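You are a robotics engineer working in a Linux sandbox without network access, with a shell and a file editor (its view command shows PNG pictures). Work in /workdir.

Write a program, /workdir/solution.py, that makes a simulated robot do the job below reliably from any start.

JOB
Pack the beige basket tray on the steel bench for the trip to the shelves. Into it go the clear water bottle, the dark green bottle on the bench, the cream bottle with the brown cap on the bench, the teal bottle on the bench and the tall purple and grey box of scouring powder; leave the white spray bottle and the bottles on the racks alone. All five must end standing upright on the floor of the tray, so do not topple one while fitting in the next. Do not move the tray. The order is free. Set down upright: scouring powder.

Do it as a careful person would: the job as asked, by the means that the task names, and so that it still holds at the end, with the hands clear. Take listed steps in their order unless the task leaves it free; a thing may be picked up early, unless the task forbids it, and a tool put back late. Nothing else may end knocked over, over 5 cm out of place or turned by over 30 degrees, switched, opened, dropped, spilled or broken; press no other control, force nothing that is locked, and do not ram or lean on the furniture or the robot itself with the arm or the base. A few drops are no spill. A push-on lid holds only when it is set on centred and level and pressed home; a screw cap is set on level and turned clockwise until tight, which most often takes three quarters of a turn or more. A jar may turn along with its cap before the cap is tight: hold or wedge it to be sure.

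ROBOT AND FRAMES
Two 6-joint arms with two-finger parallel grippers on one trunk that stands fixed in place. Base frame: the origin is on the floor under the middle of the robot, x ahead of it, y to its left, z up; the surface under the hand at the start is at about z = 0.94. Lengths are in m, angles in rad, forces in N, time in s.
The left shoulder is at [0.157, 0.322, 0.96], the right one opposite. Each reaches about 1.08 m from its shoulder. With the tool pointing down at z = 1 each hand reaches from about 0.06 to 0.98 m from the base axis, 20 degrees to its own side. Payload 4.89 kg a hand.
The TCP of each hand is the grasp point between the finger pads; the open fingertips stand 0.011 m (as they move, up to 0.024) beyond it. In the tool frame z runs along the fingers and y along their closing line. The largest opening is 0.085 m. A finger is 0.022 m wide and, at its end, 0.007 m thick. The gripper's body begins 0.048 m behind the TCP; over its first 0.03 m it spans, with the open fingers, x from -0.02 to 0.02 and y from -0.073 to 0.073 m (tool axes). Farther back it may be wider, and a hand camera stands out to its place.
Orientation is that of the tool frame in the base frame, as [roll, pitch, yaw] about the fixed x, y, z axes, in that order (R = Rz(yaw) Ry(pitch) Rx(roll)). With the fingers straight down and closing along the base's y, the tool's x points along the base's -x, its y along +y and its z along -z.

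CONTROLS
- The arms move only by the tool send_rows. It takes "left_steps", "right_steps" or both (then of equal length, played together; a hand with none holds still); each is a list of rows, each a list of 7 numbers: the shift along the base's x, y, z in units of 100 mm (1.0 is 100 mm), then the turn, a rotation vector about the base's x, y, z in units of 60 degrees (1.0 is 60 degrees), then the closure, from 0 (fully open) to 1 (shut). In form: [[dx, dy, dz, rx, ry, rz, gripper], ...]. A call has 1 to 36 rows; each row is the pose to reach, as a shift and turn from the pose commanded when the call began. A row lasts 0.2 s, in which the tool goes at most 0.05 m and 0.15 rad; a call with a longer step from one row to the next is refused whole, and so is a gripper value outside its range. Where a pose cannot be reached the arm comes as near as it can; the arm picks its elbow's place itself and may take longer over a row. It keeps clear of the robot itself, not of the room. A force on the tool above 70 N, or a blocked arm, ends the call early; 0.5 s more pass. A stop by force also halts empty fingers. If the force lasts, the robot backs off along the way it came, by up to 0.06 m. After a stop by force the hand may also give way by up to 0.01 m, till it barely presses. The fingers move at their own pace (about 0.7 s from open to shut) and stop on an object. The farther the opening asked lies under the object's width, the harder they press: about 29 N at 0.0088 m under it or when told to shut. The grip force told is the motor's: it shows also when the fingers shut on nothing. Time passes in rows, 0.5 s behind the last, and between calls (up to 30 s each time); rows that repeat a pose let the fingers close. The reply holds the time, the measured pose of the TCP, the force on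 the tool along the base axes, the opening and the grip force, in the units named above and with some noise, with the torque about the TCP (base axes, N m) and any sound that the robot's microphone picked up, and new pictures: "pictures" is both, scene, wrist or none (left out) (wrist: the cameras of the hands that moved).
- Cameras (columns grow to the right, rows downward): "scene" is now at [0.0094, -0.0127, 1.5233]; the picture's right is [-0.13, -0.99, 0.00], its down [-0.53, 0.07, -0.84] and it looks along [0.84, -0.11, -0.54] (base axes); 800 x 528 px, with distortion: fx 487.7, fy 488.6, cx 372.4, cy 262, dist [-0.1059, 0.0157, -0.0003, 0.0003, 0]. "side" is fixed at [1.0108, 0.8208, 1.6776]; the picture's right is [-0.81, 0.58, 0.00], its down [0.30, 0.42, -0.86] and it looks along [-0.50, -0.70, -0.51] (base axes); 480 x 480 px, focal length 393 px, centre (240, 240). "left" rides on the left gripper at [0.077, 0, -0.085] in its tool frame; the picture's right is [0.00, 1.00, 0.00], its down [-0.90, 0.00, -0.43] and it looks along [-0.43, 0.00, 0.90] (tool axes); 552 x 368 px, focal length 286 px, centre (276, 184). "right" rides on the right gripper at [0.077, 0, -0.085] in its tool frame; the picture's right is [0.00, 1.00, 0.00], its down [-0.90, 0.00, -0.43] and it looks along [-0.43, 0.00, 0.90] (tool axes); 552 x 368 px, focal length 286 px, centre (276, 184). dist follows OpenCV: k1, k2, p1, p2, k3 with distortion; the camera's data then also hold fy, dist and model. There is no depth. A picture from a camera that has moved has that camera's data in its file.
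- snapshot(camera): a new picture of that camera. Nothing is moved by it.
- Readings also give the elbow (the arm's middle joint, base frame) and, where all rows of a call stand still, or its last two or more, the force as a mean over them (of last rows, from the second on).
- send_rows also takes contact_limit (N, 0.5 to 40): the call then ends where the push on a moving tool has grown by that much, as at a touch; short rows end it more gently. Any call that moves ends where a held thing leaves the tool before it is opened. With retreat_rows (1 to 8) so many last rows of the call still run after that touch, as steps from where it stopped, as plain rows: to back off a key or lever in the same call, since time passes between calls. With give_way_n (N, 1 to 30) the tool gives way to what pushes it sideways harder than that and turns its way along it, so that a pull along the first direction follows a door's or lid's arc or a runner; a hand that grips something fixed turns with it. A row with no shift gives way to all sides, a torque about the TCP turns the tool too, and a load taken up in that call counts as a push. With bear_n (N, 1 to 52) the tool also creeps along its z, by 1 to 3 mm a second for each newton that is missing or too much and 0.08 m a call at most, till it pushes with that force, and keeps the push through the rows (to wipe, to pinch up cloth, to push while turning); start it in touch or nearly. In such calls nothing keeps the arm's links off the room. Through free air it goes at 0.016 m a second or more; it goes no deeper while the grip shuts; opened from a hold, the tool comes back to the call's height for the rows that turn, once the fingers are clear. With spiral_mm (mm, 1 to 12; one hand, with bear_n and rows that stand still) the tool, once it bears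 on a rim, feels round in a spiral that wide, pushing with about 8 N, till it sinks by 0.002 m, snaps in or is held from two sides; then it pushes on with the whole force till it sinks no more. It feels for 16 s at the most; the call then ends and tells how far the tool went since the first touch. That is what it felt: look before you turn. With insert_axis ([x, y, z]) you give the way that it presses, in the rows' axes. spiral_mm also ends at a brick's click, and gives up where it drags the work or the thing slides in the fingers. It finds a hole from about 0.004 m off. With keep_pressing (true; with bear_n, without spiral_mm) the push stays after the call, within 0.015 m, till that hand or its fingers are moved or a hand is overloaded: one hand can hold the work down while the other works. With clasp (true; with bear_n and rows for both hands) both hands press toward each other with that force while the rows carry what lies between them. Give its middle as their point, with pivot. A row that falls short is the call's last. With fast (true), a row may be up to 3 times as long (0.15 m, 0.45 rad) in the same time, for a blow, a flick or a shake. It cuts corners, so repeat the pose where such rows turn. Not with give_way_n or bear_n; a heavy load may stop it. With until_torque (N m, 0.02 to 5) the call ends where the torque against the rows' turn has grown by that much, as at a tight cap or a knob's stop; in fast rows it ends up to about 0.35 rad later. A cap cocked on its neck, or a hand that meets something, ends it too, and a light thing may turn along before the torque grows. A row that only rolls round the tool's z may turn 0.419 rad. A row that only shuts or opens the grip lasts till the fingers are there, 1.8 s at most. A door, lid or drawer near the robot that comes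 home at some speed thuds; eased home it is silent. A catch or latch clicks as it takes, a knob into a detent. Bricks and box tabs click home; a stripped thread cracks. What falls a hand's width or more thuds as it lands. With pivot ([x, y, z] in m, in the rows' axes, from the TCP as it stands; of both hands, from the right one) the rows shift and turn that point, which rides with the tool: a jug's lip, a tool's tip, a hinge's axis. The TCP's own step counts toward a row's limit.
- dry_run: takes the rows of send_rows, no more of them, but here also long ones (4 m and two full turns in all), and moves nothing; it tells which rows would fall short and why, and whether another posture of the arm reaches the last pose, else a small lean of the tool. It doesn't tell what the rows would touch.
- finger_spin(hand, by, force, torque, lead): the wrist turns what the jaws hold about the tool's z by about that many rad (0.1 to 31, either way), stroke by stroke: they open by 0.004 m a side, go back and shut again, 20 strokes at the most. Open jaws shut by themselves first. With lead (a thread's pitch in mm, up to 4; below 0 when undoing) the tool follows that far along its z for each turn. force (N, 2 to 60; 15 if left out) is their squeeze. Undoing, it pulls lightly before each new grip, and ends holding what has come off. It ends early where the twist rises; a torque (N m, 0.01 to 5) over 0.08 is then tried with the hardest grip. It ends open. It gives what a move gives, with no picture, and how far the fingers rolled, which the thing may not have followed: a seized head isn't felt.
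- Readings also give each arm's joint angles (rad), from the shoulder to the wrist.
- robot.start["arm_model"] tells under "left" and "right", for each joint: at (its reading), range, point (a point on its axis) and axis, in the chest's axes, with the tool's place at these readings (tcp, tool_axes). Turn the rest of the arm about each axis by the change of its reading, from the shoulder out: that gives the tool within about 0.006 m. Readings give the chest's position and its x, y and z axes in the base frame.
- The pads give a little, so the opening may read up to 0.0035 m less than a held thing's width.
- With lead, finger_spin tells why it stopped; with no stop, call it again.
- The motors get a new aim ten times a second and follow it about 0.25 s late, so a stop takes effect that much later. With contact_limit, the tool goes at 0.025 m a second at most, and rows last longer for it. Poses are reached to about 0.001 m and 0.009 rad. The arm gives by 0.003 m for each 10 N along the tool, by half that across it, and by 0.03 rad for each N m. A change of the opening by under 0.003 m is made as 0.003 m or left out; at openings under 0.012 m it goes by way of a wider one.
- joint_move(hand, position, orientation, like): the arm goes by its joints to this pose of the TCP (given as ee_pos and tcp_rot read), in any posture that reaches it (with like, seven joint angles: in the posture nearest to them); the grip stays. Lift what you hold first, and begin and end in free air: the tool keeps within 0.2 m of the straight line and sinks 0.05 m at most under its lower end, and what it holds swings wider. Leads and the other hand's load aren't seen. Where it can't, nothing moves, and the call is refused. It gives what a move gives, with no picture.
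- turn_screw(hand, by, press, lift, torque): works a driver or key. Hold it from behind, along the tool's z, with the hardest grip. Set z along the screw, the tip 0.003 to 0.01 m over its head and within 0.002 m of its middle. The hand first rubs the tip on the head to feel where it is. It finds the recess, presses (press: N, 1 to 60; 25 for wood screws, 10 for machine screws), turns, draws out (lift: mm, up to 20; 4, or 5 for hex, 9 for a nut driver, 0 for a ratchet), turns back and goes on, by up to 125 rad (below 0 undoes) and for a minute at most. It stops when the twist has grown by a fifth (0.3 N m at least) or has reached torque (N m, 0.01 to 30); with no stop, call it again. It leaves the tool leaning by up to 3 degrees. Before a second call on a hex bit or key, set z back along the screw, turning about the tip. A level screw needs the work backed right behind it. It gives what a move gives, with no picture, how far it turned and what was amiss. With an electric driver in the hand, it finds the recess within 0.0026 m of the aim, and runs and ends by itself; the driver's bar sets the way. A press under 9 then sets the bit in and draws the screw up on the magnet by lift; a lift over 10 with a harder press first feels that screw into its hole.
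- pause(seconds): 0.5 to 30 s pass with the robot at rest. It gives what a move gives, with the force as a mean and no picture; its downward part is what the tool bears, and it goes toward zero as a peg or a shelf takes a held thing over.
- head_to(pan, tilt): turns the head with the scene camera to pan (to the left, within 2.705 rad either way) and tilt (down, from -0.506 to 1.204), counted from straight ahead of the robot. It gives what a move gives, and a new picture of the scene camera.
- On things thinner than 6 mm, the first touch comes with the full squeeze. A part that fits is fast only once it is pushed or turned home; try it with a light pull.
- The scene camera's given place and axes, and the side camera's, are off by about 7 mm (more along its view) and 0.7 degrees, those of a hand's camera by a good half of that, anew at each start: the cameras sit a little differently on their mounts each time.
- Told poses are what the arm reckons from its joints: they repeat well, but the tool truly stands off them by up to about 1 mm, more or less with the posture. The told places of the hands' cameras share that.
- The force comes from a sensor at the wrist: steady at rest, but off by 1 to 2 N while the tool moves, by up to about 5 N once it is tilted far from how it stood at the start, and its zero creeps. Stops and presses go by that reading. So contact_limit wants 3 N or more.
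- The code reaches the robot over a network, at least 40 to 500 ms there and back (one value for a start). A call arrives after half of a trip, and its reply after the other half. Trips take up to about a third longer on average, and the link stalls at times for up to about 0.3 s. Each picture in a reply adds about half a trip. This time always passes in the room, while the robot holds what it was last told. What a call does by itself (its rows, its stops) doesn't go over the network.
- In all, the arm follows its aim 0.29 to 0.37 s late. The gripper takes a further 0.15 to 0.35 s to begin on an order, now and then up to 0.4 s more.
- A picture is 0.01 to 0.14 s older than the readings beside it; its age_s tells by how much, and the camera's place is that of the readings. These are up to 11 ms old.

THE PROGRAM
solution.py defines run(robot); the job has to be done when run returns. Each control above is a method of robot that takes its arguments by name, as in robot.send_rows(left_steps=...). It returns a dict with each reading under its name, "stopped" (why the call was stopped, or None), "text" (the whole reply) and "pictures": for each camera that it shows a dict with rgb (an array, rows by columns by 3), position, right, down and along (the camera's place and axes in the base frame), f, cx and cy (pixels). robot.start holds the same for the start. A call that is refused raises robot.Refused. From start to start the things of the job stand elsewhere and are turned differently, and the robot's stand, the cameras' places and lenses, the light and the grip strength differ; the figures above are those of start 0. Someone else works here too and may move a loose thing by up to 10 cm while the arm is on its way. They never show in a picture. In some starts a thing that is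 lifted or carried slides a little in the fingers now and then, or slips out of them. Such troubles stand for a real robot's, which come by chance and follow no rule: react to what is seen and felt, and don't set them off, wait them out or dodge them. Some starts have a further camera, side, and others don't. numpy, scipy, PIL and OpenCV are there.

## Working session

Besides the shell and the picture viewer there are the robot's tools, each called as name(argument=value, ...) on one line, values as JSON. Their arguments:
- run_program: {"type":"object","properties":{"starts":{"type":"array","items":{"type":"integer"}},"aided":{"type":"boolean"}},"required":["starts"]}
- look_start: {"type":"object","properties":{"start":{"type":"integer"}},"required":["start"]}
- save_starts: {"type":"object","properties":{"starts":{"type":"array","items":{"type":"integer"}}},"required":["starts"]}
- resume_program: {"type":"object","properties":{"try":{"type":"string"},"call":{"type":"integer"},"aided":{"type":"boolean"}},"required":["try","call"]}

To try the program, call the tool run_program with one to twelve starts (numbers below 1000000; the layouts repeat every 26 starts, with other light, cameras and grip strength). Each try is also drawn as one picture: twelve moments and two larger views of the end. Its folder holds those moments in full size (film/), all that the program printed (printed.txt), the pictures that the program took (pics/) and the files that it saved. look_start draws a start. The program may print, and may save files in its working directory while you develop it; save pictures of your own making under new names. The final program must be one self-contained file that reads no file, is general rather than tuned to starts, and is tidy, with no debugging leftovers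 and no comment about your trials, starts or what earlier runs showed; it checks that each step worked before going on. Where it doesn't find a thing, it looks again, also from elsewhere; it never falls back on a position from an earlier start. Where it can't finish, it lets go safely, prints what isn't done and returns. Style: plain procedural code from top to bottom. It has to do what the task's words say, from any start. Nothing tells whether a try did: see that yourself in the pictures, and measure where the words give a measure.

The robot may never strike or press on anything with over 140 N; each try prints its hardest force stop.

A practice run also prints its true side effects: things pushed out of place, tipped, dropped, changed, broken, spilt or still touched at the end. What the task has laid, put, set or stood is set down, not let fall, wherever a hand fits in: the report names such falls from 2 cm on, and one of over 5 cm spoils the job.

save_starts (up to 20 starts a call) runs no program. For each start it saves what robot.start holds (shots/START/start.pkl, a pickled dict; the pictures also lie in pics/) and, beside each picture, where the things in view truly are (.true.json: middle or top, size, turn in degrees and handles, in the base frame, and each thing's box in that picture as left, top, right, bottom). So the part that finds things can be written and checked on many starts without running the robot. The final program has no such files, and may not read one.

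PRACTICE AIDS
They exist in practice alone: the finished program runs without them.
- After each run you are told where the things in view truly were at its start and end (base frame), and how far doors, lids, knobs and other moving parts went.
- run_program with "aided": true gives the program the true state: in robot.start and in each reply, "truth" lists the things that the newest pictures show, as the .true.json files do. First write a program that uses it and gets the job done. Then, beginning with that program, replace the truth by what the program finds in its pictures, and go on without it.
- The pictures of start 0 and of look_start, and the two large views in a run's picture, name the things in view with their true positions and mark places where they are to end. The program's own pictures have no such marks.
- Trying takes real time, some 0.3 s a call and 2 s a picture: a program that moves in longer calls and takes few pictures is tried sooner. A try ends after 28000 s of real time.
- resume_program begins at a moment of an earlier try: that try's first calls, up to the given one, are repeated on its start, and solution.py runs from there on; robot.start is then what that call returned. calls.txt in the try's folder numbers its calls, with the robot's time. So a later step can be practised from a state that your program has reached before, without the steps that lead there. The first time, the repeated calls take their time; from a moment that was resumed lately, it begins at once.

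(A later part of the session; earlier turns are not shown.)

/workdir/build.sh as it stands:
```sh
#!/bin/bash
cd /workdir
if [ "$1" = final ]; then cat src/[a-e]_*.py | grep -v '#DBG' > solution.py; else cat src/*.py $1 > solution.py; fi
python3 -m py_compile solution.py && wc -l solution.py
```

View /workdir/runs/042_start268/film.png

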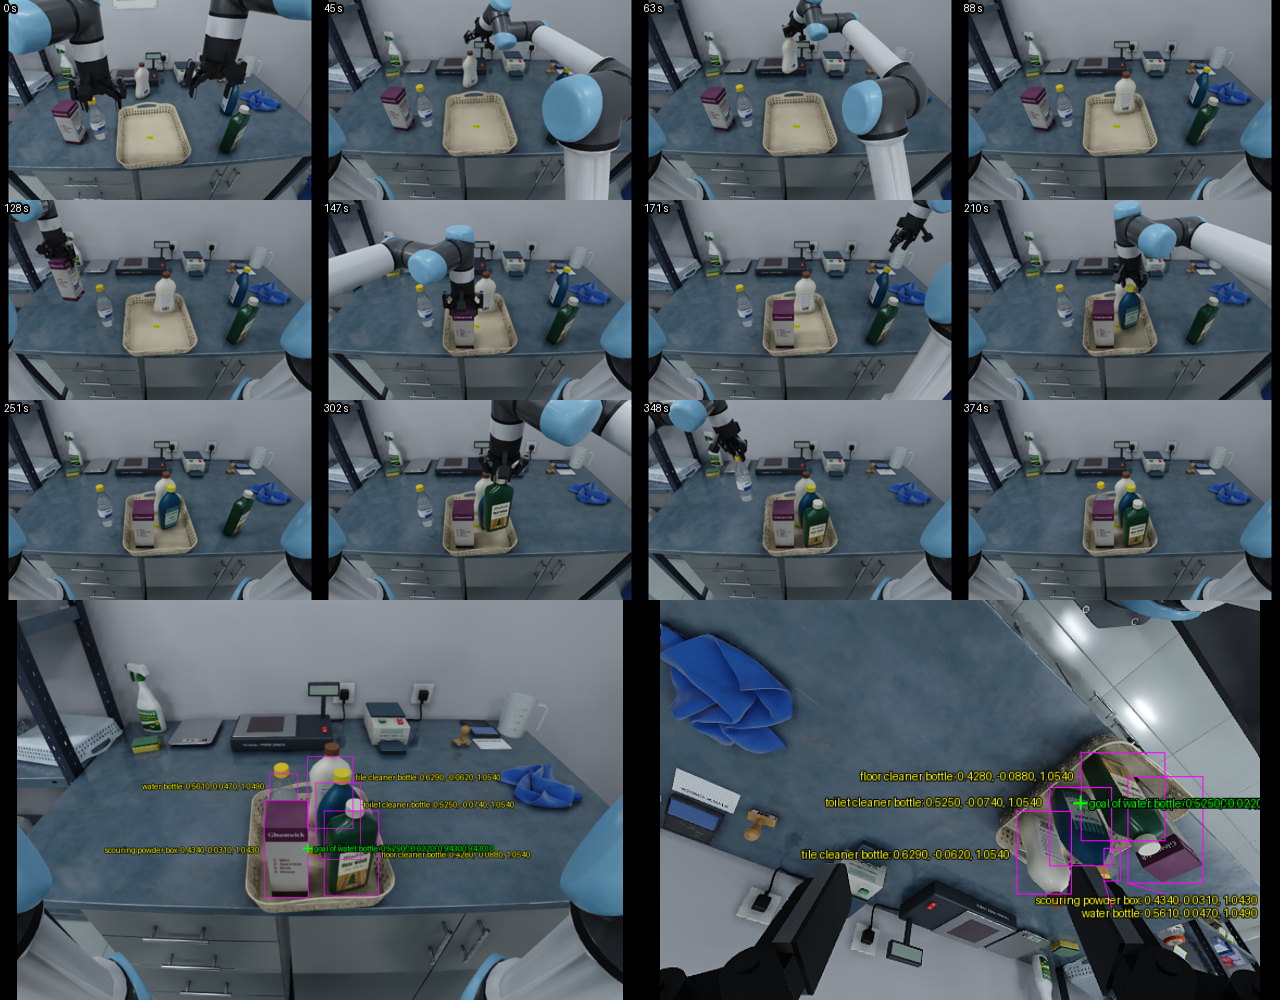

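View /workdir/dev/m.png

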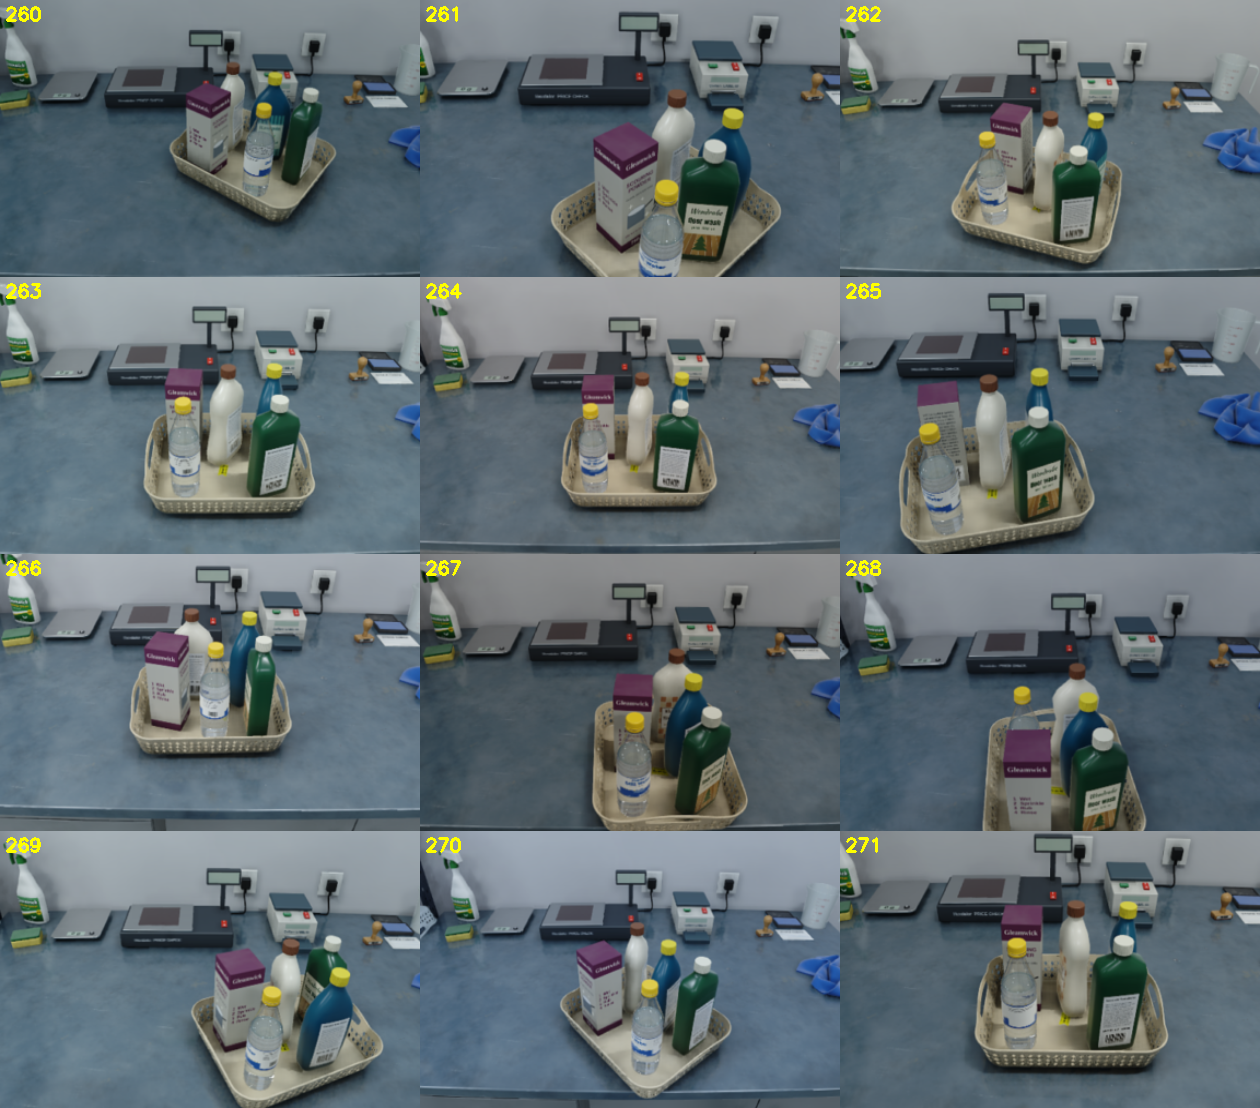

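run_program(starts=[272,273,274,275,276,277,278,279,280,281,282,283])

```text
start 272: the program ran to its end; ended at 371 s after 135 calls; force stops 0; side effects: none; picture: runs/043_start272/film.png
truly, at the start (base frame, m): scouring powder box middle [0.905, 0.403, 1.04], turned 7.0 degrees; beige tray top [0.619, -0.144, 0.943], turned 135.0 degrees; tile cleaner bottle middle [0.935, 0.117, 1.051], turned 123.0 degrees; toilet cleaner bottle middle [0.749, -0.5, 1.051], turned 20.0 degrees; floor cleaner bottle middle [0.467, -0.475, 1.051], turned 22.0 degrees; water bottle middle [0.586, 0.398, 1.046], turned 116.0 degrees; lid middle [0.586, 0.398, 1.15], turned 116.0 degrees; bottle cap middle [0.467, -0.475, 1.156], turned 22.0 degrees; basket tray middle [0.619, -0.144, 0.978], turned 135.0 degrees; bottle cap middle [0.749, -0.5, 1.156], turned 20.0 degrees
truly, at the end (base frame, m): scouring powder box middle [0.624, -0.065, 1.043], turned -43.0 degrees; beige tray top [0.619, -0.144, 0.943], turned 135.0 degrees; tile cleaner bottle middle [0.721, -0.149, 1.054], turned 148.0 degrees; toilet cleaner bottle middle [0.659, -0.254, 1.054], turned 46.0 degrees; floor cleaner bottle middle [0.585, -0.189, 1.054], turned 52.0 degrees; water bottle middle [0.5, -0.12, 1.049], turned 112.0 degrees; bottle cap middle [0.659, -0.254, 1.159], turned 46.0 degrees; bottle cap middle [0.585, -0.189, 1.159], turned 52.0 degrees
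truly, parts that move: price checker switch turns from 8 (shut) to -8 (open) degrees: 8 at the start, 8 to 8 on the way, 8 at the end; kitchen scale tare button slides from 0 (shut) to 2 (open) mm: -0 at the start, -0 to -0 on the way, -0 at the end; print key slides from 0 (shut) to 3 (open) mm: -0 at the start, -0 to -0 on the way, -0 at the end; top drawer unit drawer slides from 0 (shut) to 465 (open) mm: 0 at the start, 0 to 0 on the way, 0 at the end
The teal bottle slipped out of the fingers.
The teal bottle has fallen over and has to be stood up.
All five things stand upright in the tray.

start 273: the program ran to its end; ended at 304 s after 106 calls; force stops 0; side effects: none; picture: runs/043_start273/film.png
truly, at the start (base frame, m): scouring powder box middle [0.694, 0.266, 1.04], turned -13.0 degrees; beige tray top [0.506, -0.008, 0.943], turned -175.0 degrees; tile cleaner bottle middle [0.884, 0.106, 1.051], turned -129.0 degrees; toilet cleaner bottle middle [0.861, -0.31, 1.051], turned -12.0 degrees; floor cleaner bottle middle [0.479, -0.273, 1.051], turned -68.0 degrees; water bottle middle [0.501, 0.248, 1.046], turned -91.0 degrees; lid middle [0.501, 0.248, 1.15], turned -91.0 degrees; bottle cap middle [0.479, -0.273, 1.156], turned -68.0 degrees; basket tray middle [0.506, -0.008, 0.978], turned -175.0 degrees
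truly, at the end (base frame, m): scouring powder box middle [0.523, 0.046, 1.043], turned -19.0 degrees; beige tray top [0.506, -0.008, 0.943], turned -175.0 degrees; tile cleaner bottle middle [0.613, -0.02, 1.054], turned -86.0 degrees; toilet cleaner bottle middle [0.516, -0.077, 1.054], turned -28.0 degrees; floor cleaner bottle middle [0.408, -0.076, 1.054], turned -84.0 degrees; water bottle middle [0.403, 0.052, 1.049], turned -94.0 degrees
truly, parts that move: price checker switch turns from 8 (shut) to -8 (open) degrees: 8 at the start, 8 to 8 on the way, 8 at the end; print key slides from 0 (shut) to 3 (open) mm: -0 at the start, -0 to -0 on the way, -0 at the end; printer switch turns from 8 (shut) to -8 (open) degrees: 8 at the start, 8 to 8 on the way, 8 at the end; top drawer unit drawer slides from 0 (shut) to 465 (open) mm: 0 at the start, 0 to 0 on the way, 0 at the end; printer lid turns from 0 (shut) to 100 (open) degrees: -0 at the start, -0 to -0 on the way, -0 at the end
All five things stand upright in the tray.

start 274: the program ran to its end; ended at 340 s after 106 calls; force stops 0; side effects: none; picture: runs/043_start274/film.png
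truly, at the start (base frame, m): scouring powder box middle [0.756, 0.476, 1.04], turned -166.0 degrees; beige tray top [0.607, -0.007, 0.943], turned 62.0 degrees; tile cleaner bottle middle [0.928, 0.12, 1.051], turned 11.0 degrees; toilet cleaner bottle middle [0.772, -0.474, 1.051], turned -3.0 degrees; floor cleaner bottle middle [0.632, -0.428, 1.051], turned 80.0 degrees; water bottle middle [0.595, 0.299, 1.046], turned 2.0 degrees; bottle cap middle [0.632, -0.428, 1.156], turned 80.0 degrees; basket tray middle [0.607, -0.007, 0.978], turned 62.0 degrees; bottle cap middle [0.772, -0.474, 1.156], turned -3.0 degrees; lid middle [0.595, 0.299, 1.15], turned 2.0 degrees
truly, at the end (base frame, m): scouring powder box middle [0.656, 0.077, 1.043], turned 153.0 degrees; beige tray top [0.607, -0.007, 0.943], turned 62.0 degrees; tile cleaner bottle middle [0.676, -0.028, 1.054], turned 51.0 degrees; toilet cleaner bottle middle [0.613, -0.117, 1.054], turned -59.0 degrees; floor cleaner bottle middle [0.503, -0.072, 1.054], turned 148.0 degrees; water bottle middle [0.541, 0.022, 1.049], turned -24.0 degrees
truly, parts that move: price checker switch turns from 8 (shut) to -8 (open) degrees: 8 at the start, 8 to 8 on the way, 8 at the end; print key slides from 0 (shut) to 3 (open) mm: -0 at the start, -0 to -0 on the way, -0 at the end; printer switch turns from 8 (shut) to -8 (open) degrees: 8 at the start, 8 to 8 on the way, 8 at the end; kitchen scale tare button slides from 0 (shut) to 2 (open) mm: -0 at the start, -0 to -0 on the way, -0 at the end; top drawer unit drawer slides from 0 (shut) to 465 (open) mm: 0 at the start, 0 to 0 on the way, 0 at the end
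All five things stand upright in the tray.

start 275: the program ran to its end; ended at 280 s after 106 calls; force stops 0; side effects: none; picture: runs/043_start275/film.png
truly, at the start (base frame, m): scouring powder box middle [0.782, 0.41, 1.04], turned 75.0 degrees; beige tray top [0.541, 0.135, 0.943], turned 100.0 degrees; tile cleaner bottle middle [0.848, 0.043, 1.051], turned -37.0 degrees; toilet cleaner bottle middle [0.674, -0.293, 1.051], turned -74.0 degrees; floor cleaner bottle middle [0.425, -0.349, 1.051], turned -30.0 degrees; water bottle middle [0.489, 0.482, 1.046], turned -148.0 degrees; lid middle [0.489, 0.482, 1.15], turned -148.0 degrees; bottle cap middle [0.674, -0.293, 1.156], turned -74.0 degrees; bottle cap middle [0.425, -0.349, 1.156], turned -30.0 degrees; basket tray middle [0.541, 0.135, 0.978], turned 100.0 degrees; bottle cap middle [0.848, 0.043, 1.156], turned -37.0 degrees; top drawer unit drawer middle [0.625, 0.42, 0.753], slid to 0.0 (shut 0.0, open 0.465)
truly, at the end (base frame, m): scouring powder box middle [0.584, 0.235, 1.043], turned 8.0 degrees; beige tray top [0.541, 0.135, 0.943], turned 100.0 degrees; tile cleaner bottle middle [0.591, 0.129, 1.054], turned -6.0 degrees; toilet cleaner bottle middle [0.486, 0.045, 1.054], turned -81.0 degrees; floor cleaner bottle middle [0.616, 0.033, 1.054], turned 8.0 degrees; water bottle middle [0.46, 0.215, 1.049], turned -148.0 degrees; lid middle [0.46, 0.215, 1.153], turned -148.0 degrees
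truly, parts that move: top drawer unit drawer slides from 0 (shut) to 465 (open) mm: 0 at the start, 0 to 0 on the way, 0 at the end; price checker switch turns from 8 (shut) to -8 (open) degrees: 8 at the start, 8 to 8 on the way, 8 at the end; print key slides from 0 (shut) to 3 (open) mm: -0 at the start, -0 to -0 on the way, -0 at the end; printer switch turns from 8 (shut) to -8 (open) degrees: 8 at the start, 8 to 8 on the way, 8 at the end; printer lid turns from 0 (shut) to 100 (open) degrees: -0 at the start, -0 to -0 on the way, -0 at the end; kitchen scale tare button slides from 0 (shut) to 2 (open) mm: -0 at the start, -0 to -0 on the way, -0 at the end
All five things stand upright in the tray.

start 276: the program ran to its end; ended at 300 s after 106 calls; force stops 0; side effects: none; picture: runs/043_start276/film.png
truly, at the start (base frame, m): scouring powder box middle [0.844, 0.432, 1.04], turned -98.0 degrees; beige tray top [0.5, -0.046, 0.943], turned -1.0 degrees; tile cleaner bottle middle [0.796, -0.025, 1.051], turned 7.0 degrees; toilet cleaner bottle middle [0.775, -0.203, 1.051], turned -34.0 degrees; floor cleaner bottle middle [0.607, -0.284, 1.051], turned 150.0 degrees; water bottle middle [0.627, 0.489, 1.046], turned -69.0 degrees; bottle cap middle [0.607, -0.284, 1.156], turned 150.0 degrees; lid middle [0.627, 0.489, 1.15], turned -69.0 degrees; basket tray middle [0.5, -0.046, 0.978], turned -1.0 degrees; bottle cap middle [0.775, -0.203, 1.156], turned -34.0 degrees
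truly, at the end (base frame, m): scouring powder box middle [0.406, 0.02, 1.043], turned -92.0 degrees; beige tray top [0.5, -0.046, 0.943], turned -1.0 degrees; tile cleaner bottle middle [0.611, -0.023, 1.054], turned 84.0 degrees; toilet cleaner bottle middle [0.546, -0.112, 1.054], turned -23.0 degrees; floor cleaner bottle middle [0.406, -0.111, 1.054], turned 146.0 degrees; water bottle middle [0.514, 0.023, 1.049], turned -92.0 degrees
truly, parts that move: price checker switch turns from 8 (shut) to -8 (open) degrees: 8 at the start, 8 to 8 on the way, 8 at the end; print key slides from 0 (shut) to 3 (open) mm: -0 at the start, -0 to -0 on the way, -0 at the end; printer switch turns from 8 (shut) to -8 (open) degrees: 8 at the start, 8 to 8 on the way, 8 at the end; top drawer unit drawer slides from 0 (shut) to 465 (open) mm: 0 at the start, 0 to 0 on the way, 0 at the end; printer lid turns from 0 (shut) to 100 (open) degrees: -0 at the start, -0 to -0 on the way, -0 at the end
All five things stand upright in the tray.

start 277: the program ran to its end; ended at 696 s after 203 calls; force stops 0; side effects: scouring powder tipped; picture: runs/043_start277/film.png
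truly, at the start (base frame, m): scouring powder box middle [0.952, 0.285, 1.04], turned 107.0 degrees; beige tray top [0.623, -0.053, 0.943], turned 178.0 degrees; tile cleaner bottle middle [0.932, -0.113, 1.051], turned 12.0 degrees; toilet cleaner bottle middle [0.908, -0.344, 1.051], turned 137.0 degrees; floor cleaner bottle middle [0.492, -0.5, 1.051], turned -49.0 degrees; water bottle middle [0.572, 0.487, 1.046], turned 118.0 degrees; lid middle [0.572, 0.487, 1.15], turned 118.0 degrees; bottle cap middle [0.492, -0.5, 1.156], turned -49.0 degrees; basket tray middle [0.623, -0.053, 0.978], turned 178.0 degrees
truly, at the end (base frame, m): scouring powder box middle [0.94, 0.188, 0.977], turned 99.0 degrees; beige tray top [0.623, -0.053, 0.943], turned 178.0 degrees; tile cleaner bottle middle [0.73, -0.074, 1.054], turned 86.0 degrees; toilet cleaner bottle middle [0.908, -0.344, 1.051], turned 137.0 degrees; floor cleaner bottle middle [0.492, -0.5, 1.051], turned -49.0 degrees; water bottle middle [0.572, 0.487, 1.046], turned 118.0 degrees; bottle cap middle [0.492, -0.5, 1.156], turned -49.0 degrees; lid middle [0.572, 0.487, 1.15], turned 118.0 degrees
truly, parts that move: print key slides from 0 (shut) to 3 (open) mm: -0 at the start, -0 to -0 on the way, -0 at the end; printer switch turns from 8 (shut) to -8 (open) degrees: 8 at the start, 8 to 8 on the way, 8 at the end; price checker switch turns from 8 (shut) to -8 (open) degrees: 8 at the start, 8 to 8 on the way, 8 at the end; printer lid turns from 0 (shut) to 100 (open) degrees: -0 at the start, -0 to -0 on the way, -0 at the end; kitchen scale tare button slides from 0 (shut) to 2 (open) mm: -0 at the start, -0 to -0 on the way, -0 at the end
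The box of scouring powder slipped out of the fingers.
The box of scouring powder has fallen over and has to be stood up.
The box of scouring powder has fallen over and has to be stood up.
The box of scouring powder has fallen over and has to be stood up.
The box of scouring powder has fallen over and has to be stood up.
The box of scouring powder has fallen over and has to be stood up.
The box of scouring powder has fallen over and has to be stood up.
The box of scouring powder has fallen over and has to be stood up.
The box of scouring powder has fallen over and has to be stood up.
The box of scouring powder has fallen over and has to be stood up.
The box of scouring powder has fallen over and has to be stood up.
The box of scouring powder has fallen over and has to be stood up.
The box of scouring powder has fallen over and has to be stood up.
The box of scouring powder has fallen over and has to be stood up.
The box of scouring powder has fallen over and has to be stood up.
The box of scouring powder has fallen over and has to be stood up.
The box of scouring powder has fallen over and has to be stood up.
The box of scouring powder has fallen over and has to be stood up.
The box of scouring powder has fallen over and has to be stood up.
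The box of scouring powder has fallen over and has to be stood up.
The box of scouring powder has fallen over and has to be stood up.
The box of scouring powder has fallen over and has to be stood up.
The box of scouring powder has fallen over and has to be stood up.
The box of scouring powder has fallen over and has to be stood up.
Not standing in the tray: box of scouring powder, teal bottle, green bottle, water bottle

start 278: the program ran to its end; ended at 313 s after 106 calls; force stops 0; side effects: none; picture: runs/043_start278/film.png
truly, at the start (base frame, m): scouring powder box middle [0.619, 0.227, 1.04], turned -105.0 degrees; beige tray top [0.489, -0.059, 0.943], turned 95.0 degrees; tile cleaner bottle middle [0.785, -0.139, 1.051], turned -120.0 degrees; toilet cleaner bottle middle [0.91, -0.514, 1.051], turned 20.0 degrees; floor cleaner bottle middle [0.477, -0.349, 1.051], turned 30.0 degrees; water bottle middle [0.483, 0.36, 1.046], turned 42.0 degrees; bottle cap middle [0.477, -0.349, 1.156], turned 30.0 degrees; lid middle [0.483, 0.36, 1.15], turned 42.0 degrees; bottle cap middle [0.785, -0.139, 1.156], turned -120.0 degrees; basket tray middle [0.489, -0.059, 0.978], turned 95.0 degrees; bottle cap middle [0.91, -0.514, 1.156], turned 20.0 degrees
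truly, at the end (base frame, m): scouring powder box middle [0.542, 0.039, 1.043], turned -177.0 degrees; beige tray top [0.489, -0.059, 0.943], turned 95.0 degrees; tile cleaner bottle middle [0.533, -0.062, 1.054], turned 175.0 degrees; toilet cleaner bottle middle [0.55, -0.158, 1.054], turned 3.0 degrees; floor cleaner bottle middle [0.425, -0.149, 1.054], turned 85.0 degrees; water bottle middle [0.414, 0.031, 1.049], turned 38.0 degrees; bottle cap middle [0.425, -0.149, 1.159], turned 85.0 degrees
truly, parts that move: price checker switch turns from 8 (shut) to -8 (open) degrees: 8 at the start, 8 to 8 on the way, 8 at the end; print key slides from 0 (shut) to 3 (open) mm: -0 at the start, -0 to -0 on the way, -0 at the end; printer switch turns from 8 (shut) to -8 (open) degrees: 8 at the start, 8 to 8 on the way, 8 at the end; top drawer unit drawer slides from 0 (shut) to 465 (open) mm: 0 at the start, 0 to 0 on the way, 0 at the end; printer lid turns from 0 (shut) to 100 (open) degrees: -0 at the start, -0 to -0 on the way, -0 at the end
All five things stand upright in the tray.

start 279: the program ran to its end; ended at 381 s after 119 calls; force stops 0; side effects: none; picture: runs/043_start279/film.png
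truly, at the start (base frame, m): scouring powder box middle [0.605, 0.477, 1.04], turned -171.0 degrees; beige tray top [0.591, 0.019, 0.943], turned -167.0 degrees; tile cleaner bottle middle [0.885, -0.133, 1.051], turned -39.0 degrees; toilet cleaner bottle middle [0.468, -0.275, 1.051], turned 112.0 degrees; floor cleaner bottle middle [0.661, -0.447, 1.051], turned 167.0 degrees; water bottle middle [0.521, 0.286, 1.046], turned -28.0 degrees; lid middle [0.521, 0.286, 1.15], turned -28.0 degrees; bottle cap middle [0.468, -0.275, 1.156], turned 112.0 degrees; basket tray middle [0.591, 0.019, 0.978], turned -167.0 degrees; bottle cap middle [0.661, -0.447, 1.156], turned 167.0 degrees
truly, at the end (base frame, m): scouring powder box middle [0.61, 0.083, 1.043], turned -173.0 degrees; beige tray top [0.591, 0.019, 0.943], turned -167.0 degrees; tile cleaner bottle middle [0.701, -0.004, 1.054], turned -73.0 degrees; toilet cleaner bottle middle [0.503, -0.059, 1.054], turned 88.0 degrees; floor cleaner bottle middle [0.605, -0.04, 1.054], turned 130.0 degrees; water bottle middle [0.482, 0.062, 1.049], turned -32.0 degrees
truly, parts that move: print key slides from 0 (shut) to 3 (open) mm: -0 at the start, -0 to -0 on the way, -0 at the end; printer switch turns from 8 (shut) to -8 (open) degrees: 8 at the start, 8 to 8 on the way, 8 at the end; price checker switch turns from 8 (shut) to -8 (open) degrees: 8 at the start, 8 to 8 on the way, 8 at the end; printer lid turns from 0 (shut) to 100 (open) degrees: -0 at the start, -0 to -0 on the way, -0 at the end; top drawer unit drawer slides from 0 (shut) to 465 (open) mm: 0 at the start, 0 to 0 on the way, 0 at the end
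The cream bottle slipped out of the fingers.
All five things stand upright in the tray.

start 280: the program ran to its end; ended at 275 s after 106 calls; force stops 0; side effects: none; picture: runs/043_start280/film.png
truly, at the start (base frame, m): scouring powder box middle [0.577, 0.327, 1.04], turned 57.0 degrees; beige tray top [0.586, 0.055, 0.943], turned 5.0 degrees; tile cleaner bottle middle [0.916, -0.056, 1.051], turned 52.0 degrees; toilet cleaner bottle middle [0.767, -0.271, 1.051], turned -53.0 degrees; floor cleaner bottle middle [0.46, -0.513, 1.051], turned -35.0 degrees; water bottle middle [0.442, 0.38, 1.046], turned -168.0 degrees; lid middle [0.442, 0.38, 1.15], turned -168.0 degrees; bottle cap middle [0.767, -0.271, 1.156], turned -53.0 degrees; bottle cap middle [0.46, -0.513, 1.156], turned -35.0 degrees; basket tray middle [0.586, 0.055, 0.978], turned 5.0 degrees
truly, at the end (base frame, m): scouring powder box middle [0.61, 0.119, 1.043], turned 89.0 degrees; beige tray top [0.586, 0.055, 0.943], turned 5.0 degrees; tile cleaner bottle middle [0.695, 0.019, 1.054], turned 94.0 degrees; toilet cleaner bottle middle [0.586, 0.002, 1.054], turned -55.0 degrees; floor cleaner bottle middle [0.489, -0.011, 1.054], turned -74.0 degrees; water bottle middle [0.485, 0.111, 1.049], turned -173.0 degrees
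truly, parts that move: price checker switch turns from 8 (shut) to -8 (open) degrees: 8 at the start, 8 to 8 on the way, 8 at the end; print key slides from 0 (shut) to 3 (open) mm: -0 at the start, -0 to -0 on the way, -0 at the end; printer switch turns from 8 (shut) to -8 (open) degrees: 8 at the start, 8 to 8 on the way, 8 at the end; printer lid turns from 0 (shut) to 100 (open) degrees: -0 at the start, -0 to -0 on the way, -0 at the end; top drawer unit drawer slides from 0 (shut) to 465 (open) mm: 0 at the start, 0 to 0 on the way, 0 at the end
All five things stand upright in the tray.

start 281: the program ran to its end; ended at 312 s after 106 calls; force stops 0; side effects: none; picture: runs/043_start281/film.png
truly, at the start (base frame, m): scouring powder box middle [0.741, 0.319, 1.04], turned -119.0 degrees; beige tray top [0.602, -0.15, 0.943], turned -76.0 degrees; tile cleaner bottle middle [0.897, 0.04, 1.051], turned -36.0 degrees; toilet cleaner bottle middle [0.856, -0.383, 1.051], turned 151.0 degrees; floor cleaner bottle middle [0.444, -0.445, 1.051], turned 110.0 degrees; water bottle middle [0.568, 0.22, 1.046], turned 99.0 degrees; bottle cap middle [0.444, -0.445, 1.156], turned 110.0 degrees; lid middle [0.568, 0.22, 1.15], turned 99.0 degrees; basket tray middle [0.602, -0.15, 0.978], turned -76.0 degrees; bottle cap middle [0.856, -0.383, 1.156], turned 151.0 degrees
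truly, at the end (base frame, m): scouring powder box middle [0.64, -0.052, 1.043], turned -166.0 degrees; beige tray top [0.602, -0.15, 0.943], turned -76.0 degrees; tile cleaner bottle middle [0.685, -0.172, 1.054], turned -68.0 degrees; toilet cleaner bottle middle [0.615, -0.263, 1.054], turned -166.0 degrees; floor cleaner bottle middle [0.535, -0.19, 1.054], turned 85.0 degrees; water bottle middle [0.515, -0.074, 1.049], turned 99.0 degrees; bottle cap middle [0.615, -0.263, 1.159], turned -166.0 degrees; bottle cap middle [0.535, -0.189, 1.159], turned 85.0 degrees
truly, parts that move: price checker switch turns from 8 (shut) to -8 (open) degrees: 8 at the start, 8 to 8 on the way, 8 at the end; print key slides from 0 (shut) to 3 (open) mm: -0 at the start, -0 to -0 on the way, -0 at the end; kitchen scale tare button slides from 0 (shut) to 2 (open) mm: -0 at the start, -0 to -0 on the way, -0 at the end; top drawer unit drawer slides from 0 (shut) to 465 (open) mm: 0 at the start, 0 to 0 on the way, 0 at the end; printer switch turns from 8 (shut) to -8 (open) degrees: 8 at the start, 8 to 8 on the way, 8 at the end; printer lid turns from 0 (shut) to 100 (open) degrees: -0 at the start, -0 to -0 on the way, -0 at the end
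All five things stand upright in the tray.

start 282: the program ran to its end; ended at 296 s after 106 calls; force stops 0; side effects: none; picture: runs/043_start282/film.png
truly, at the start (base frame, m): scouring powder box middle [0.877, 0.283, 1.04], turned -85.0 degrees; beige tray top [0.606, 0.006, 0.943], turned 7.0 degrees; tile cleaner bottle middle [0.952, 0.051, 1.051], turned 180.0 degrees; toilet cleaner bottle middle [0.812, -0.499, 1.051], turned -64.0 degrees; floor cleaner bottle middle [0.666, -0.488, 1.051], turned -62.0 degrees; water bottle middle [0.737, 0.365, 1.046], turned -60.0 degrees; bottle cap middle [0.666, -0.488, 1.156], turned -62.0 degrees; basket tray middle [0.606, 0.006, 0.978], turned 7.0 degrees
truly, at the end (base frame, m): scouring powder box middle [0.664, 0.075, 1.043], turned -77.0 degrees; beige tray top [0.606, 0.006, 0.943], turned 7.0 degrees; tile cleaner bottle middle [0.719, -0.029, 1.054], turned 90.0 degrees; toilet cleaner bottle middle [0.61, -0.045, 1.054], turned -68.0 degrees; floor cleaner bottle middle [0.511, -0.066, 1.054], turned -85.0 degrees; water bottle middle [0.506, 0.062, 1.049], turned -61.0 degrees
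truly, parts that move: price checker switch turns from 8 (shut) to -8 (open) degrees: 8 at the start, 8 to 8 on the way, 8 at the end; print key slides from 0 (shut) to 3 (open) mm: -0 at the start, -0 to -0 on the way, -0 at the end; printer switch turns from 8 (shut) to -8 (open) degrees: 8 at the start, 8 to 8 on the way, 8 at the end; kitchen scale tare button slides from 0 (shut) to 2 (open) mm: -0 at the start, -0 to -0 on the way, -0 at the end; top drawer unit drawer slides from 0 (shut) to 465 (open) mm: 0 at the start, 0 to 0 on the way, 0 at the end
All five things stand upright in the tray.

start 283: the program ran to its end; ended at 290 s after 106 calls; force stops 0; side effects: none; picture: runs/043_start283/film.png
truly, at the start (base frame, m): scouring powder box middle [0.91, 0.406, 1.04], turned -27.0 degrees; beige tray top [0.541, 0.106, 0.943], turned 63.0 degrees; tile cleaner bottle middle [0.861, -0.115, 1.051], turned -5.0 degrees; toilet cleaner bottle middle [0.651, -0.248, 1.051], turned -170.0 degrees; floor cleaner bottle middle [0.515, -0.437, 1.051], turned 20.0 degrees; water bottle middle [0.42, 0.487, 1.046], turned 31.0 degrees; lid middle [0.42, 0.487, 1.15], turned 31.0 degrees; bottle cap middle [0.651, -0.248, 1.156], turned -170.0 degrees; bottle cap middle [0.515, -0.437, 1.156], turned 20.0 degrees; basket tray middle [0.541, 0.106, 0.978], turned 63.0 degrees
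truly, at the end (base frame, m): scouring powder box middle [0.636, 0.156, 1.043], turned -119.0 degrees; beige tray top [0.541, 0.106, 0.943], turned 63.0 degrees; tile cleaner bottle middle [0.568, 0.079, 1.054], turned -31.0 degrees; toilet cleaner bottle middle [0.545, -0.014, 1.054], turned 142.0 degrees; floor cleaner bottle middle [0.435, 0.06, 1.054], turned 75.0 degrees; water bottle middle [0.528, 0.217, 1.049], turned 27.0 degrees; lid middle [0.528, 0.217, 1.153], turned 27.0 degrees
truly, parts that move: printer switch turns from 8 (shut) to -8 (open) degrees: 8 at the start, 8 to 8 on the way, 8 at the end; print key slides from 0 (shut) to 3 (open) mm: -0 at the start, -0 to -0 on the way, -0 at the end; printer lid turns from 0 (shut) to 100 (open) degrees: -0 at the start, -0 to -0 on the way, -0 at the end; price checker switch turns from 8 (shut) to -8 (open) degrees: 8 at the start, 8 to 8 on the way, 8 at the end; kitchen scale tare button slides from 0 (shut) to 2 (open) mm: -0 at the start, -0 to -0 on the way, -0 at the end
All five things stand upright in the tray.
```

run_program(starts=[284,285])

```text
start 284: the program ran to its end; ended at 274 s after 109 calls; force stops 0; side effects: none; picture: runs/044_start284/film.png
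truly, at the start (base frame, m): scouring powder box middle [0.659, 0.314, 1.04], turned 131.0 degrees; beige tray top [0.616, 0.02, 0.943], turned -70.0 degrees; tile cleaner bottle middle [0.949, 0.001, 1.051], turned -170.0 degrees; toilet cleaner bottle middle [0.889, -0.404, 1.051], turned 63.0 degrees; floor cleaner bottle middle [0.617, -0.359, 1.051], turned 81.0 degrees; water bottle middle [0.556, 0.503, 1.046], turned -146.0 degrees; bottle cap middle [0.617, -0.359, 1.156], turned 81.0 degrees; lid middle [0.556, 0.503, 1.15], turned -146.0 degrees; bottle cap middle [0.889, -0.404, 1.156], turned 63.0 degrees; basket tray middle [0.616, 0.02, 0.978], turned -70.0 degrees
truly, at the end (base frame, m): scouring powder box middle [0.642, 0.129, 1.043], turned 109.0 degrees; beige tray top [0.616, 0.02, 0.943], turned -70.0 degrees; tile cleaner bottle middle [0.666, 0.025, 1.054], turned -174.0 degrees; toilet cleaner bottle middle [0.702, -0.06, 1.054], turned 19.0 degrees; floor cleaner bottle middle [0.58, -0.08, 1.054], turned 99.0 degrees; water bottle middle [0.523, 0.091, 1.049], turned -149.0 degrees
truly, parts that move: price checker switch turns from 8 (shut) to -8 (open) degrees: 8 at the start, 8 to 8 on the way, 8 at the end; print key slides from 0 (shut) to 3 (open) mm: -0 at the start, -0 to -0 on the way, -0 at the end; printer switch turns from 8 (shut) to -8 (open) degrees: 8 at the start, 8 to 8 on the way, 8 at the end; printer lid turns from 0 (shut) to 100 (open) degrees: -0 at the start, -0 to -0 on the way, -0 at the end; top drawer unit drawer slides from 0 (shut) to 465 (open) mm: 0 at the start, 0 to 0 on the way, 0 at the end
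All five things stand upright in the tray.

start 285: the program ran to its end; ended at 284 s after 108 calls; force stops 0; side effects: none; picture: runs/044_start285/film.png
truly, at the start (base frame, m): scouring powder box middle [0.766, 0.321, 1.04], turned -134.0 degrees; beige tray top [0.605, 0.027, 0.943], turned -73.0 degrees; tile cleaner bottle middle [0.939, 0.039, 1.051], turned -72.0 degrees; toilet cleaner bottle middle [0.545, -0.483, 1.051], turned -39.0 degrees; floor cleaner bottle middle [0.421, -0.37, 1.051], turned 54.0 degrees; water bottle middle [0.58, 0.345, 1.046], turned 179.0 degrees; bottle cap middle [0.421, -0.37, 1.156], turned 54.0 degrees; bottle cap middle [0.545, -0.483, 1.156], turned -39.0 degrees; lid middle [0.58, 0.345, 1.15], turned 179.0 degrees; basket tray middle [0.605, 0.027, 0.978], turned -73.0 degrees
truly, at the end (base frame, m): scouring powder box middle [0.638, 0.133, 1.043], turned -163.0 degrees; beige tray top [0.605, 0.027, 0.943], turned -73.0 degrees; tile cleaner bottle middle [0.657, 0.03, 1.054], turned -174.0 degrees; toilet cleaner bottle middle [0.551, -0.037, 1.054], turned -66.0 degrees; floor cleaner bottle middle [0.693, -0.06, 1.054], turned 16.0 degrees; water bottle middle [0.512, 0.102, 1.049], turned 176.0 degrees
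truly, parts that move: price checker switch turns from 8 (shut) to -8 (open) degrees: 8 at the start, 8 to 8 on the way, 8 at the end; print key slides from 0 (shut) to 3 (open) mm: -0 at the start, -0 to -0 on the way, -0 at the end; printer switch turns from 8 (shut) to -8 (open) degrees: 8 at the start, 8 to 8 on the way, 8 at the end; kitchen scale tare button slides from 0 (shut) to 2 (open) mm: -0 at the start, -0 to -0 on the way, -0 at the end; top drawer unit drawer slides from 0 (shut) to 465 (open) mm: 0 at the start, 0 to 0 on the way, 0 at the end
All five things stand upright in the tray.
```

View /workdir/runs/043_start277/film.png

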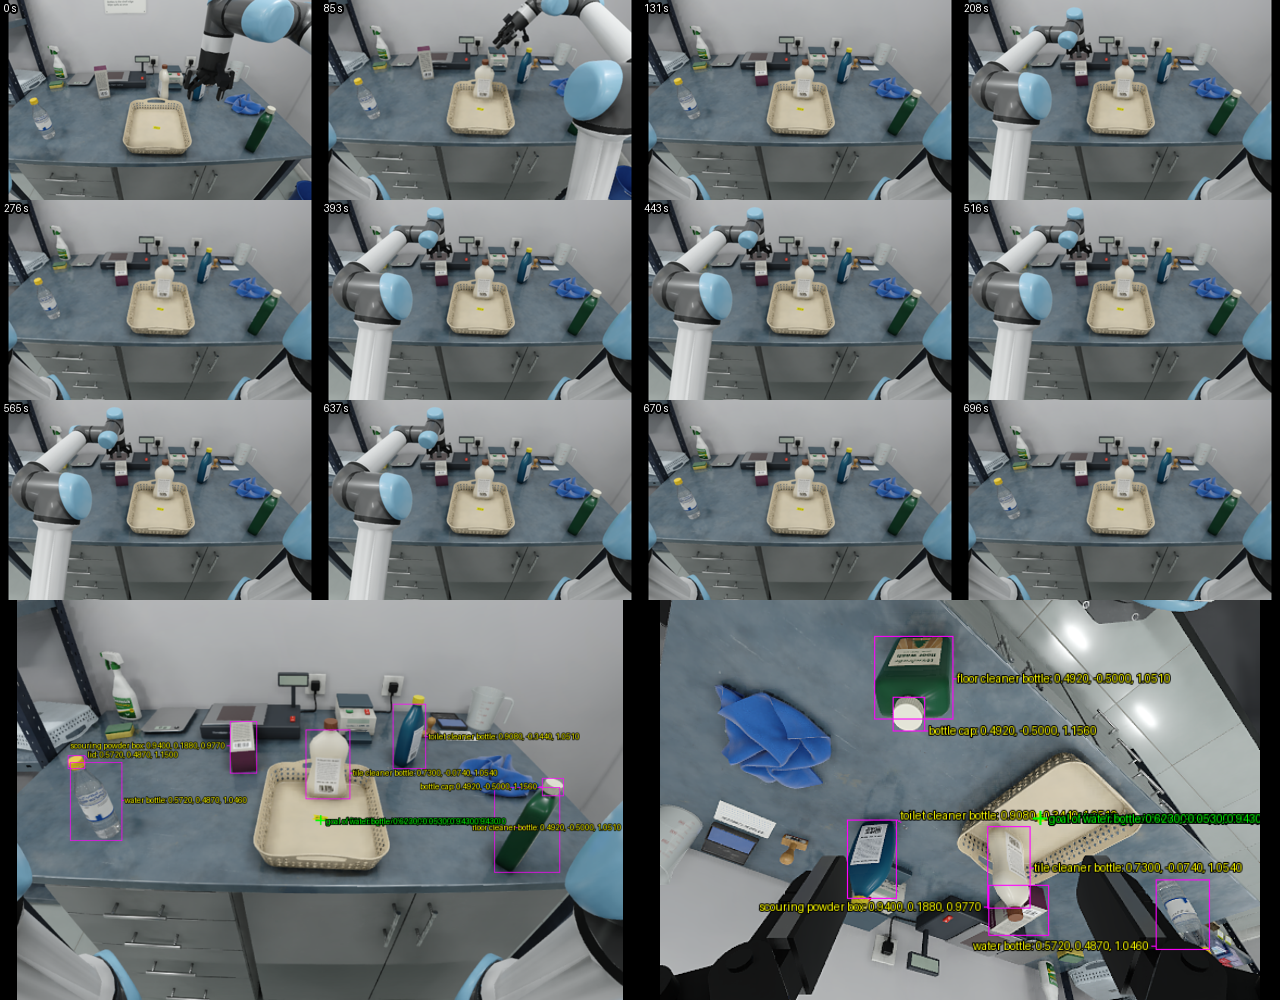

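```bash
cd /workdir && sed -n '25,75p' runs/043_start277/calls.txt | tr '\n' ';'; echo; tail -14 runs/043_start277/calls.txt | tr '\n' ';'; ls runs/043_start277/pics | head -70 | tr '\n' ' '; cat dev/h_resume.py
```

```text
25 90.5 s snapshot;26 91.0 s snapshot;27 102.3 s send_rows;28 102.6 s snapshot;29 103.2 s snapshot;30 106.7 s send_rows;31 112.1 s send_rows;32 112.4 s snapshot;33 114.8 s send_rows;34 118.8 s send_rows;35 119.3 s snapshot;36 119.8 s snapshot;37 124.2 s send_rows;38 126.0 s send_rows;39 130.3 s send_rows;40 130.6 s snapshot;41 131.1 s snapshot;42 131.6 s snapshot;43 142.4 s send_rows;44 142.8 s snapshot;45 143.2 s snapshot;46 152.1 s send_rows;47 152.4 s snapshot;48 153.0 s snapshot;49 153.5 s snapshot;50 161.5 s send_rows;51 161.8 s snapshot;52 162.3 s snapshot;53 173.8 s send_rows;54 174.1 s snapshot;55 174.6 s snapshot;56 175.2 s snapshot;57 188.4 s send_rows;58 188.8 s snapshot;59 189.2 s snapshot;60 197.8 s send_rows;61 198.2 s snapshot;62 198.6 s snapshot;63 199.1 s snapshot;64 206.8 s send_rows;65 207.1 s snapshot;66 207.6 s snapshot;67 219.2 s send_rows;68 219.5 s snapshot;69 220.0 s snapshot;70 220.5 s snapshot;71 232.4 s send_rows;72 232.8 s snapshot;73 233.3 s snapshot;74 248.3 s send_rows;75 248.7 s snapshot;
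190 657.5 s send_rows;191 657.9 s snapshot;192 658.4 s snapshot;193 669.6 s send_rows;194 670.0 s snapshot;195 670.5 s snapshot;196 671.0 s snapshot;197 681.3 s send_rows;198 681.6 s snapshot;199 682.2 s snapshot;200 694.1 s send_rows;201 694.4 s snapshot;202 694.9 s snapshot;203 695.4 s snapshot;000_left.json 000_left.png 000_right.json 000_right.png 000_scene.json 000_scene.png 000_side.json 000_side.png 004_scene.json 004_scene.png 005_scene.json 005_scene.png 006_left.json 006_left.png 007_right.json 007_right.png 010_right.json 010_right.png 011_scene.json 011_scene.png 015_right.json 015_right.png 019_right.json 019_right.png 020_scene.json 020_scene.png 023_right.json 023_right.png 024_scene.json 024_scene.png 031_scene.json 031_scene.png 032_left.json 032_left.png 033_right.json 033_right.png 036_left.json 036_left.png 037_scene.json 037_scene.png 041_left.json 041_left.png 045_left.json 045_left.png 046_scene.json 046_scene.png 051_scene.json 051_scene.png 052_left.json 052_left.png 053_right.json 053_right.png 056_left.json 056_left.png 057_scene.json 057_scene.png 060_scene.json 060_scene.png 061_left.json 061_left.png 062_right.json 062_right.png 065_left.json 065_left.png 066_scene.json 066_scene.png 069_scene.json 069_scene.png 070_left.json 070_left.png 

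# practice harness: begins from a resumed moment with parked hands
real_first = first_survey
def first_survey(cell):
    cell.robot.start = pictures(cell, ('scene', *SIDE))
    return real_first(cell)
```

```bash
cd /workdir && cp dev/h_resume.py dev/h_tmp.py && cat >> dev/h_tmp.py <<'E'
real_next = next_move
COUNT = []
def next_move(cell):
    COUNT.append(0)
    return real_next(cell) if len(COUNT) < 5 else None
E
./build.sh dev/h_tmp.py
```

```text
1408 solution.py
```

resume_program(try="043_start277", call=39, aided=true)

```text
start 277: the program ran to its end; ended at 405 s after 94 calls; force stops 0; side effects: scouring powder tipped; picture: runs/045_start277/film.png
truly, at the start (base frame, m): scouring powder box middle [0.952, 0.285, 1.04], turned 107.0 degrees; beige tray top [0.623, -0.053, 0.943], turned 178.0 degrees; tile cleaner bottle middle [0.932, -0.113, 1.051], turned 12.0 degrees; toilet cleaner bottle middle [0.908, -0.344, 1.051], turned 137.0 degrees; floor cleaner bottle middle [0.492, -0.5, 1.051], turned -49.0 degrees; water bottle middle [0.572, 0.487, 1.046], turned 118.0 degrees; lid middle [0.572, 0.487, 1.15], turned 118.0 degrees; bottle cap middle [0.492, -0.5, 1.156], turned -49.0 degrees; basket tray middle [0.623, -0.053, 0.978], turned 178.0 degrees
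truly, at the end (base frame, m): scouring powder box middle [0.631, -0.001, 1.043], turned 161.0 degrees; beige tray top [0.623, -0.053, 0.943], turned 178.0 degrees; tile cleaner bottle middle [0.723, -0.068, 1.054], turned 80.0 degrees; toilet cleaner bottle middle [0.624, -0.127, 1.054], turned 151.0 degrees; floor cleaner bottle middle [0.492, -0.5, 1.051], turned -49.0 degrees; water bottle middle [0.572, 0.487, 1.046], turned 118.0 degrees; bottle cap middle [0.492, -0.5, 1.156], turned -49.0 degrees; lid middle [0.572, 0.487, 1.15], turned 118.0 degrees
truly, parts that move: print key slides from 0 (shut) to 3 (open) mm: -0 at the start, -0 to -0 on the way, -0 at the end; printer switch turns from 8 (shut) to -8 (open) degrees: 8 at the start, 8 to 8 on the way, 8 at the end; price checker switch turns from 8 (shut) to -8 (open) degrees: 8 at the start, 8 to 8 on the way, 8 at the end; printer lid turns from 0 (shut) to 100 (open) degrees: -0 at the start, -0 to -0 on the way, -0 at the end; top drawer unit drawer slides from 0 (shut) to 465 (open) mm: 0 at the start, 0 to 0 on the way, 0 at the end; kitchen scale tare button slides from 0 (shut) to 2 (open) mm: -0 at the start, -0 to -0 on the way, -0 at the end
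The box of scouring powder has fallen over and has to be stood up.
Not standing in the tray: green bottle, water bottle
cpu 107s moves 4 slips 0 FOUND:box MOVED:box MOVED:cream
```

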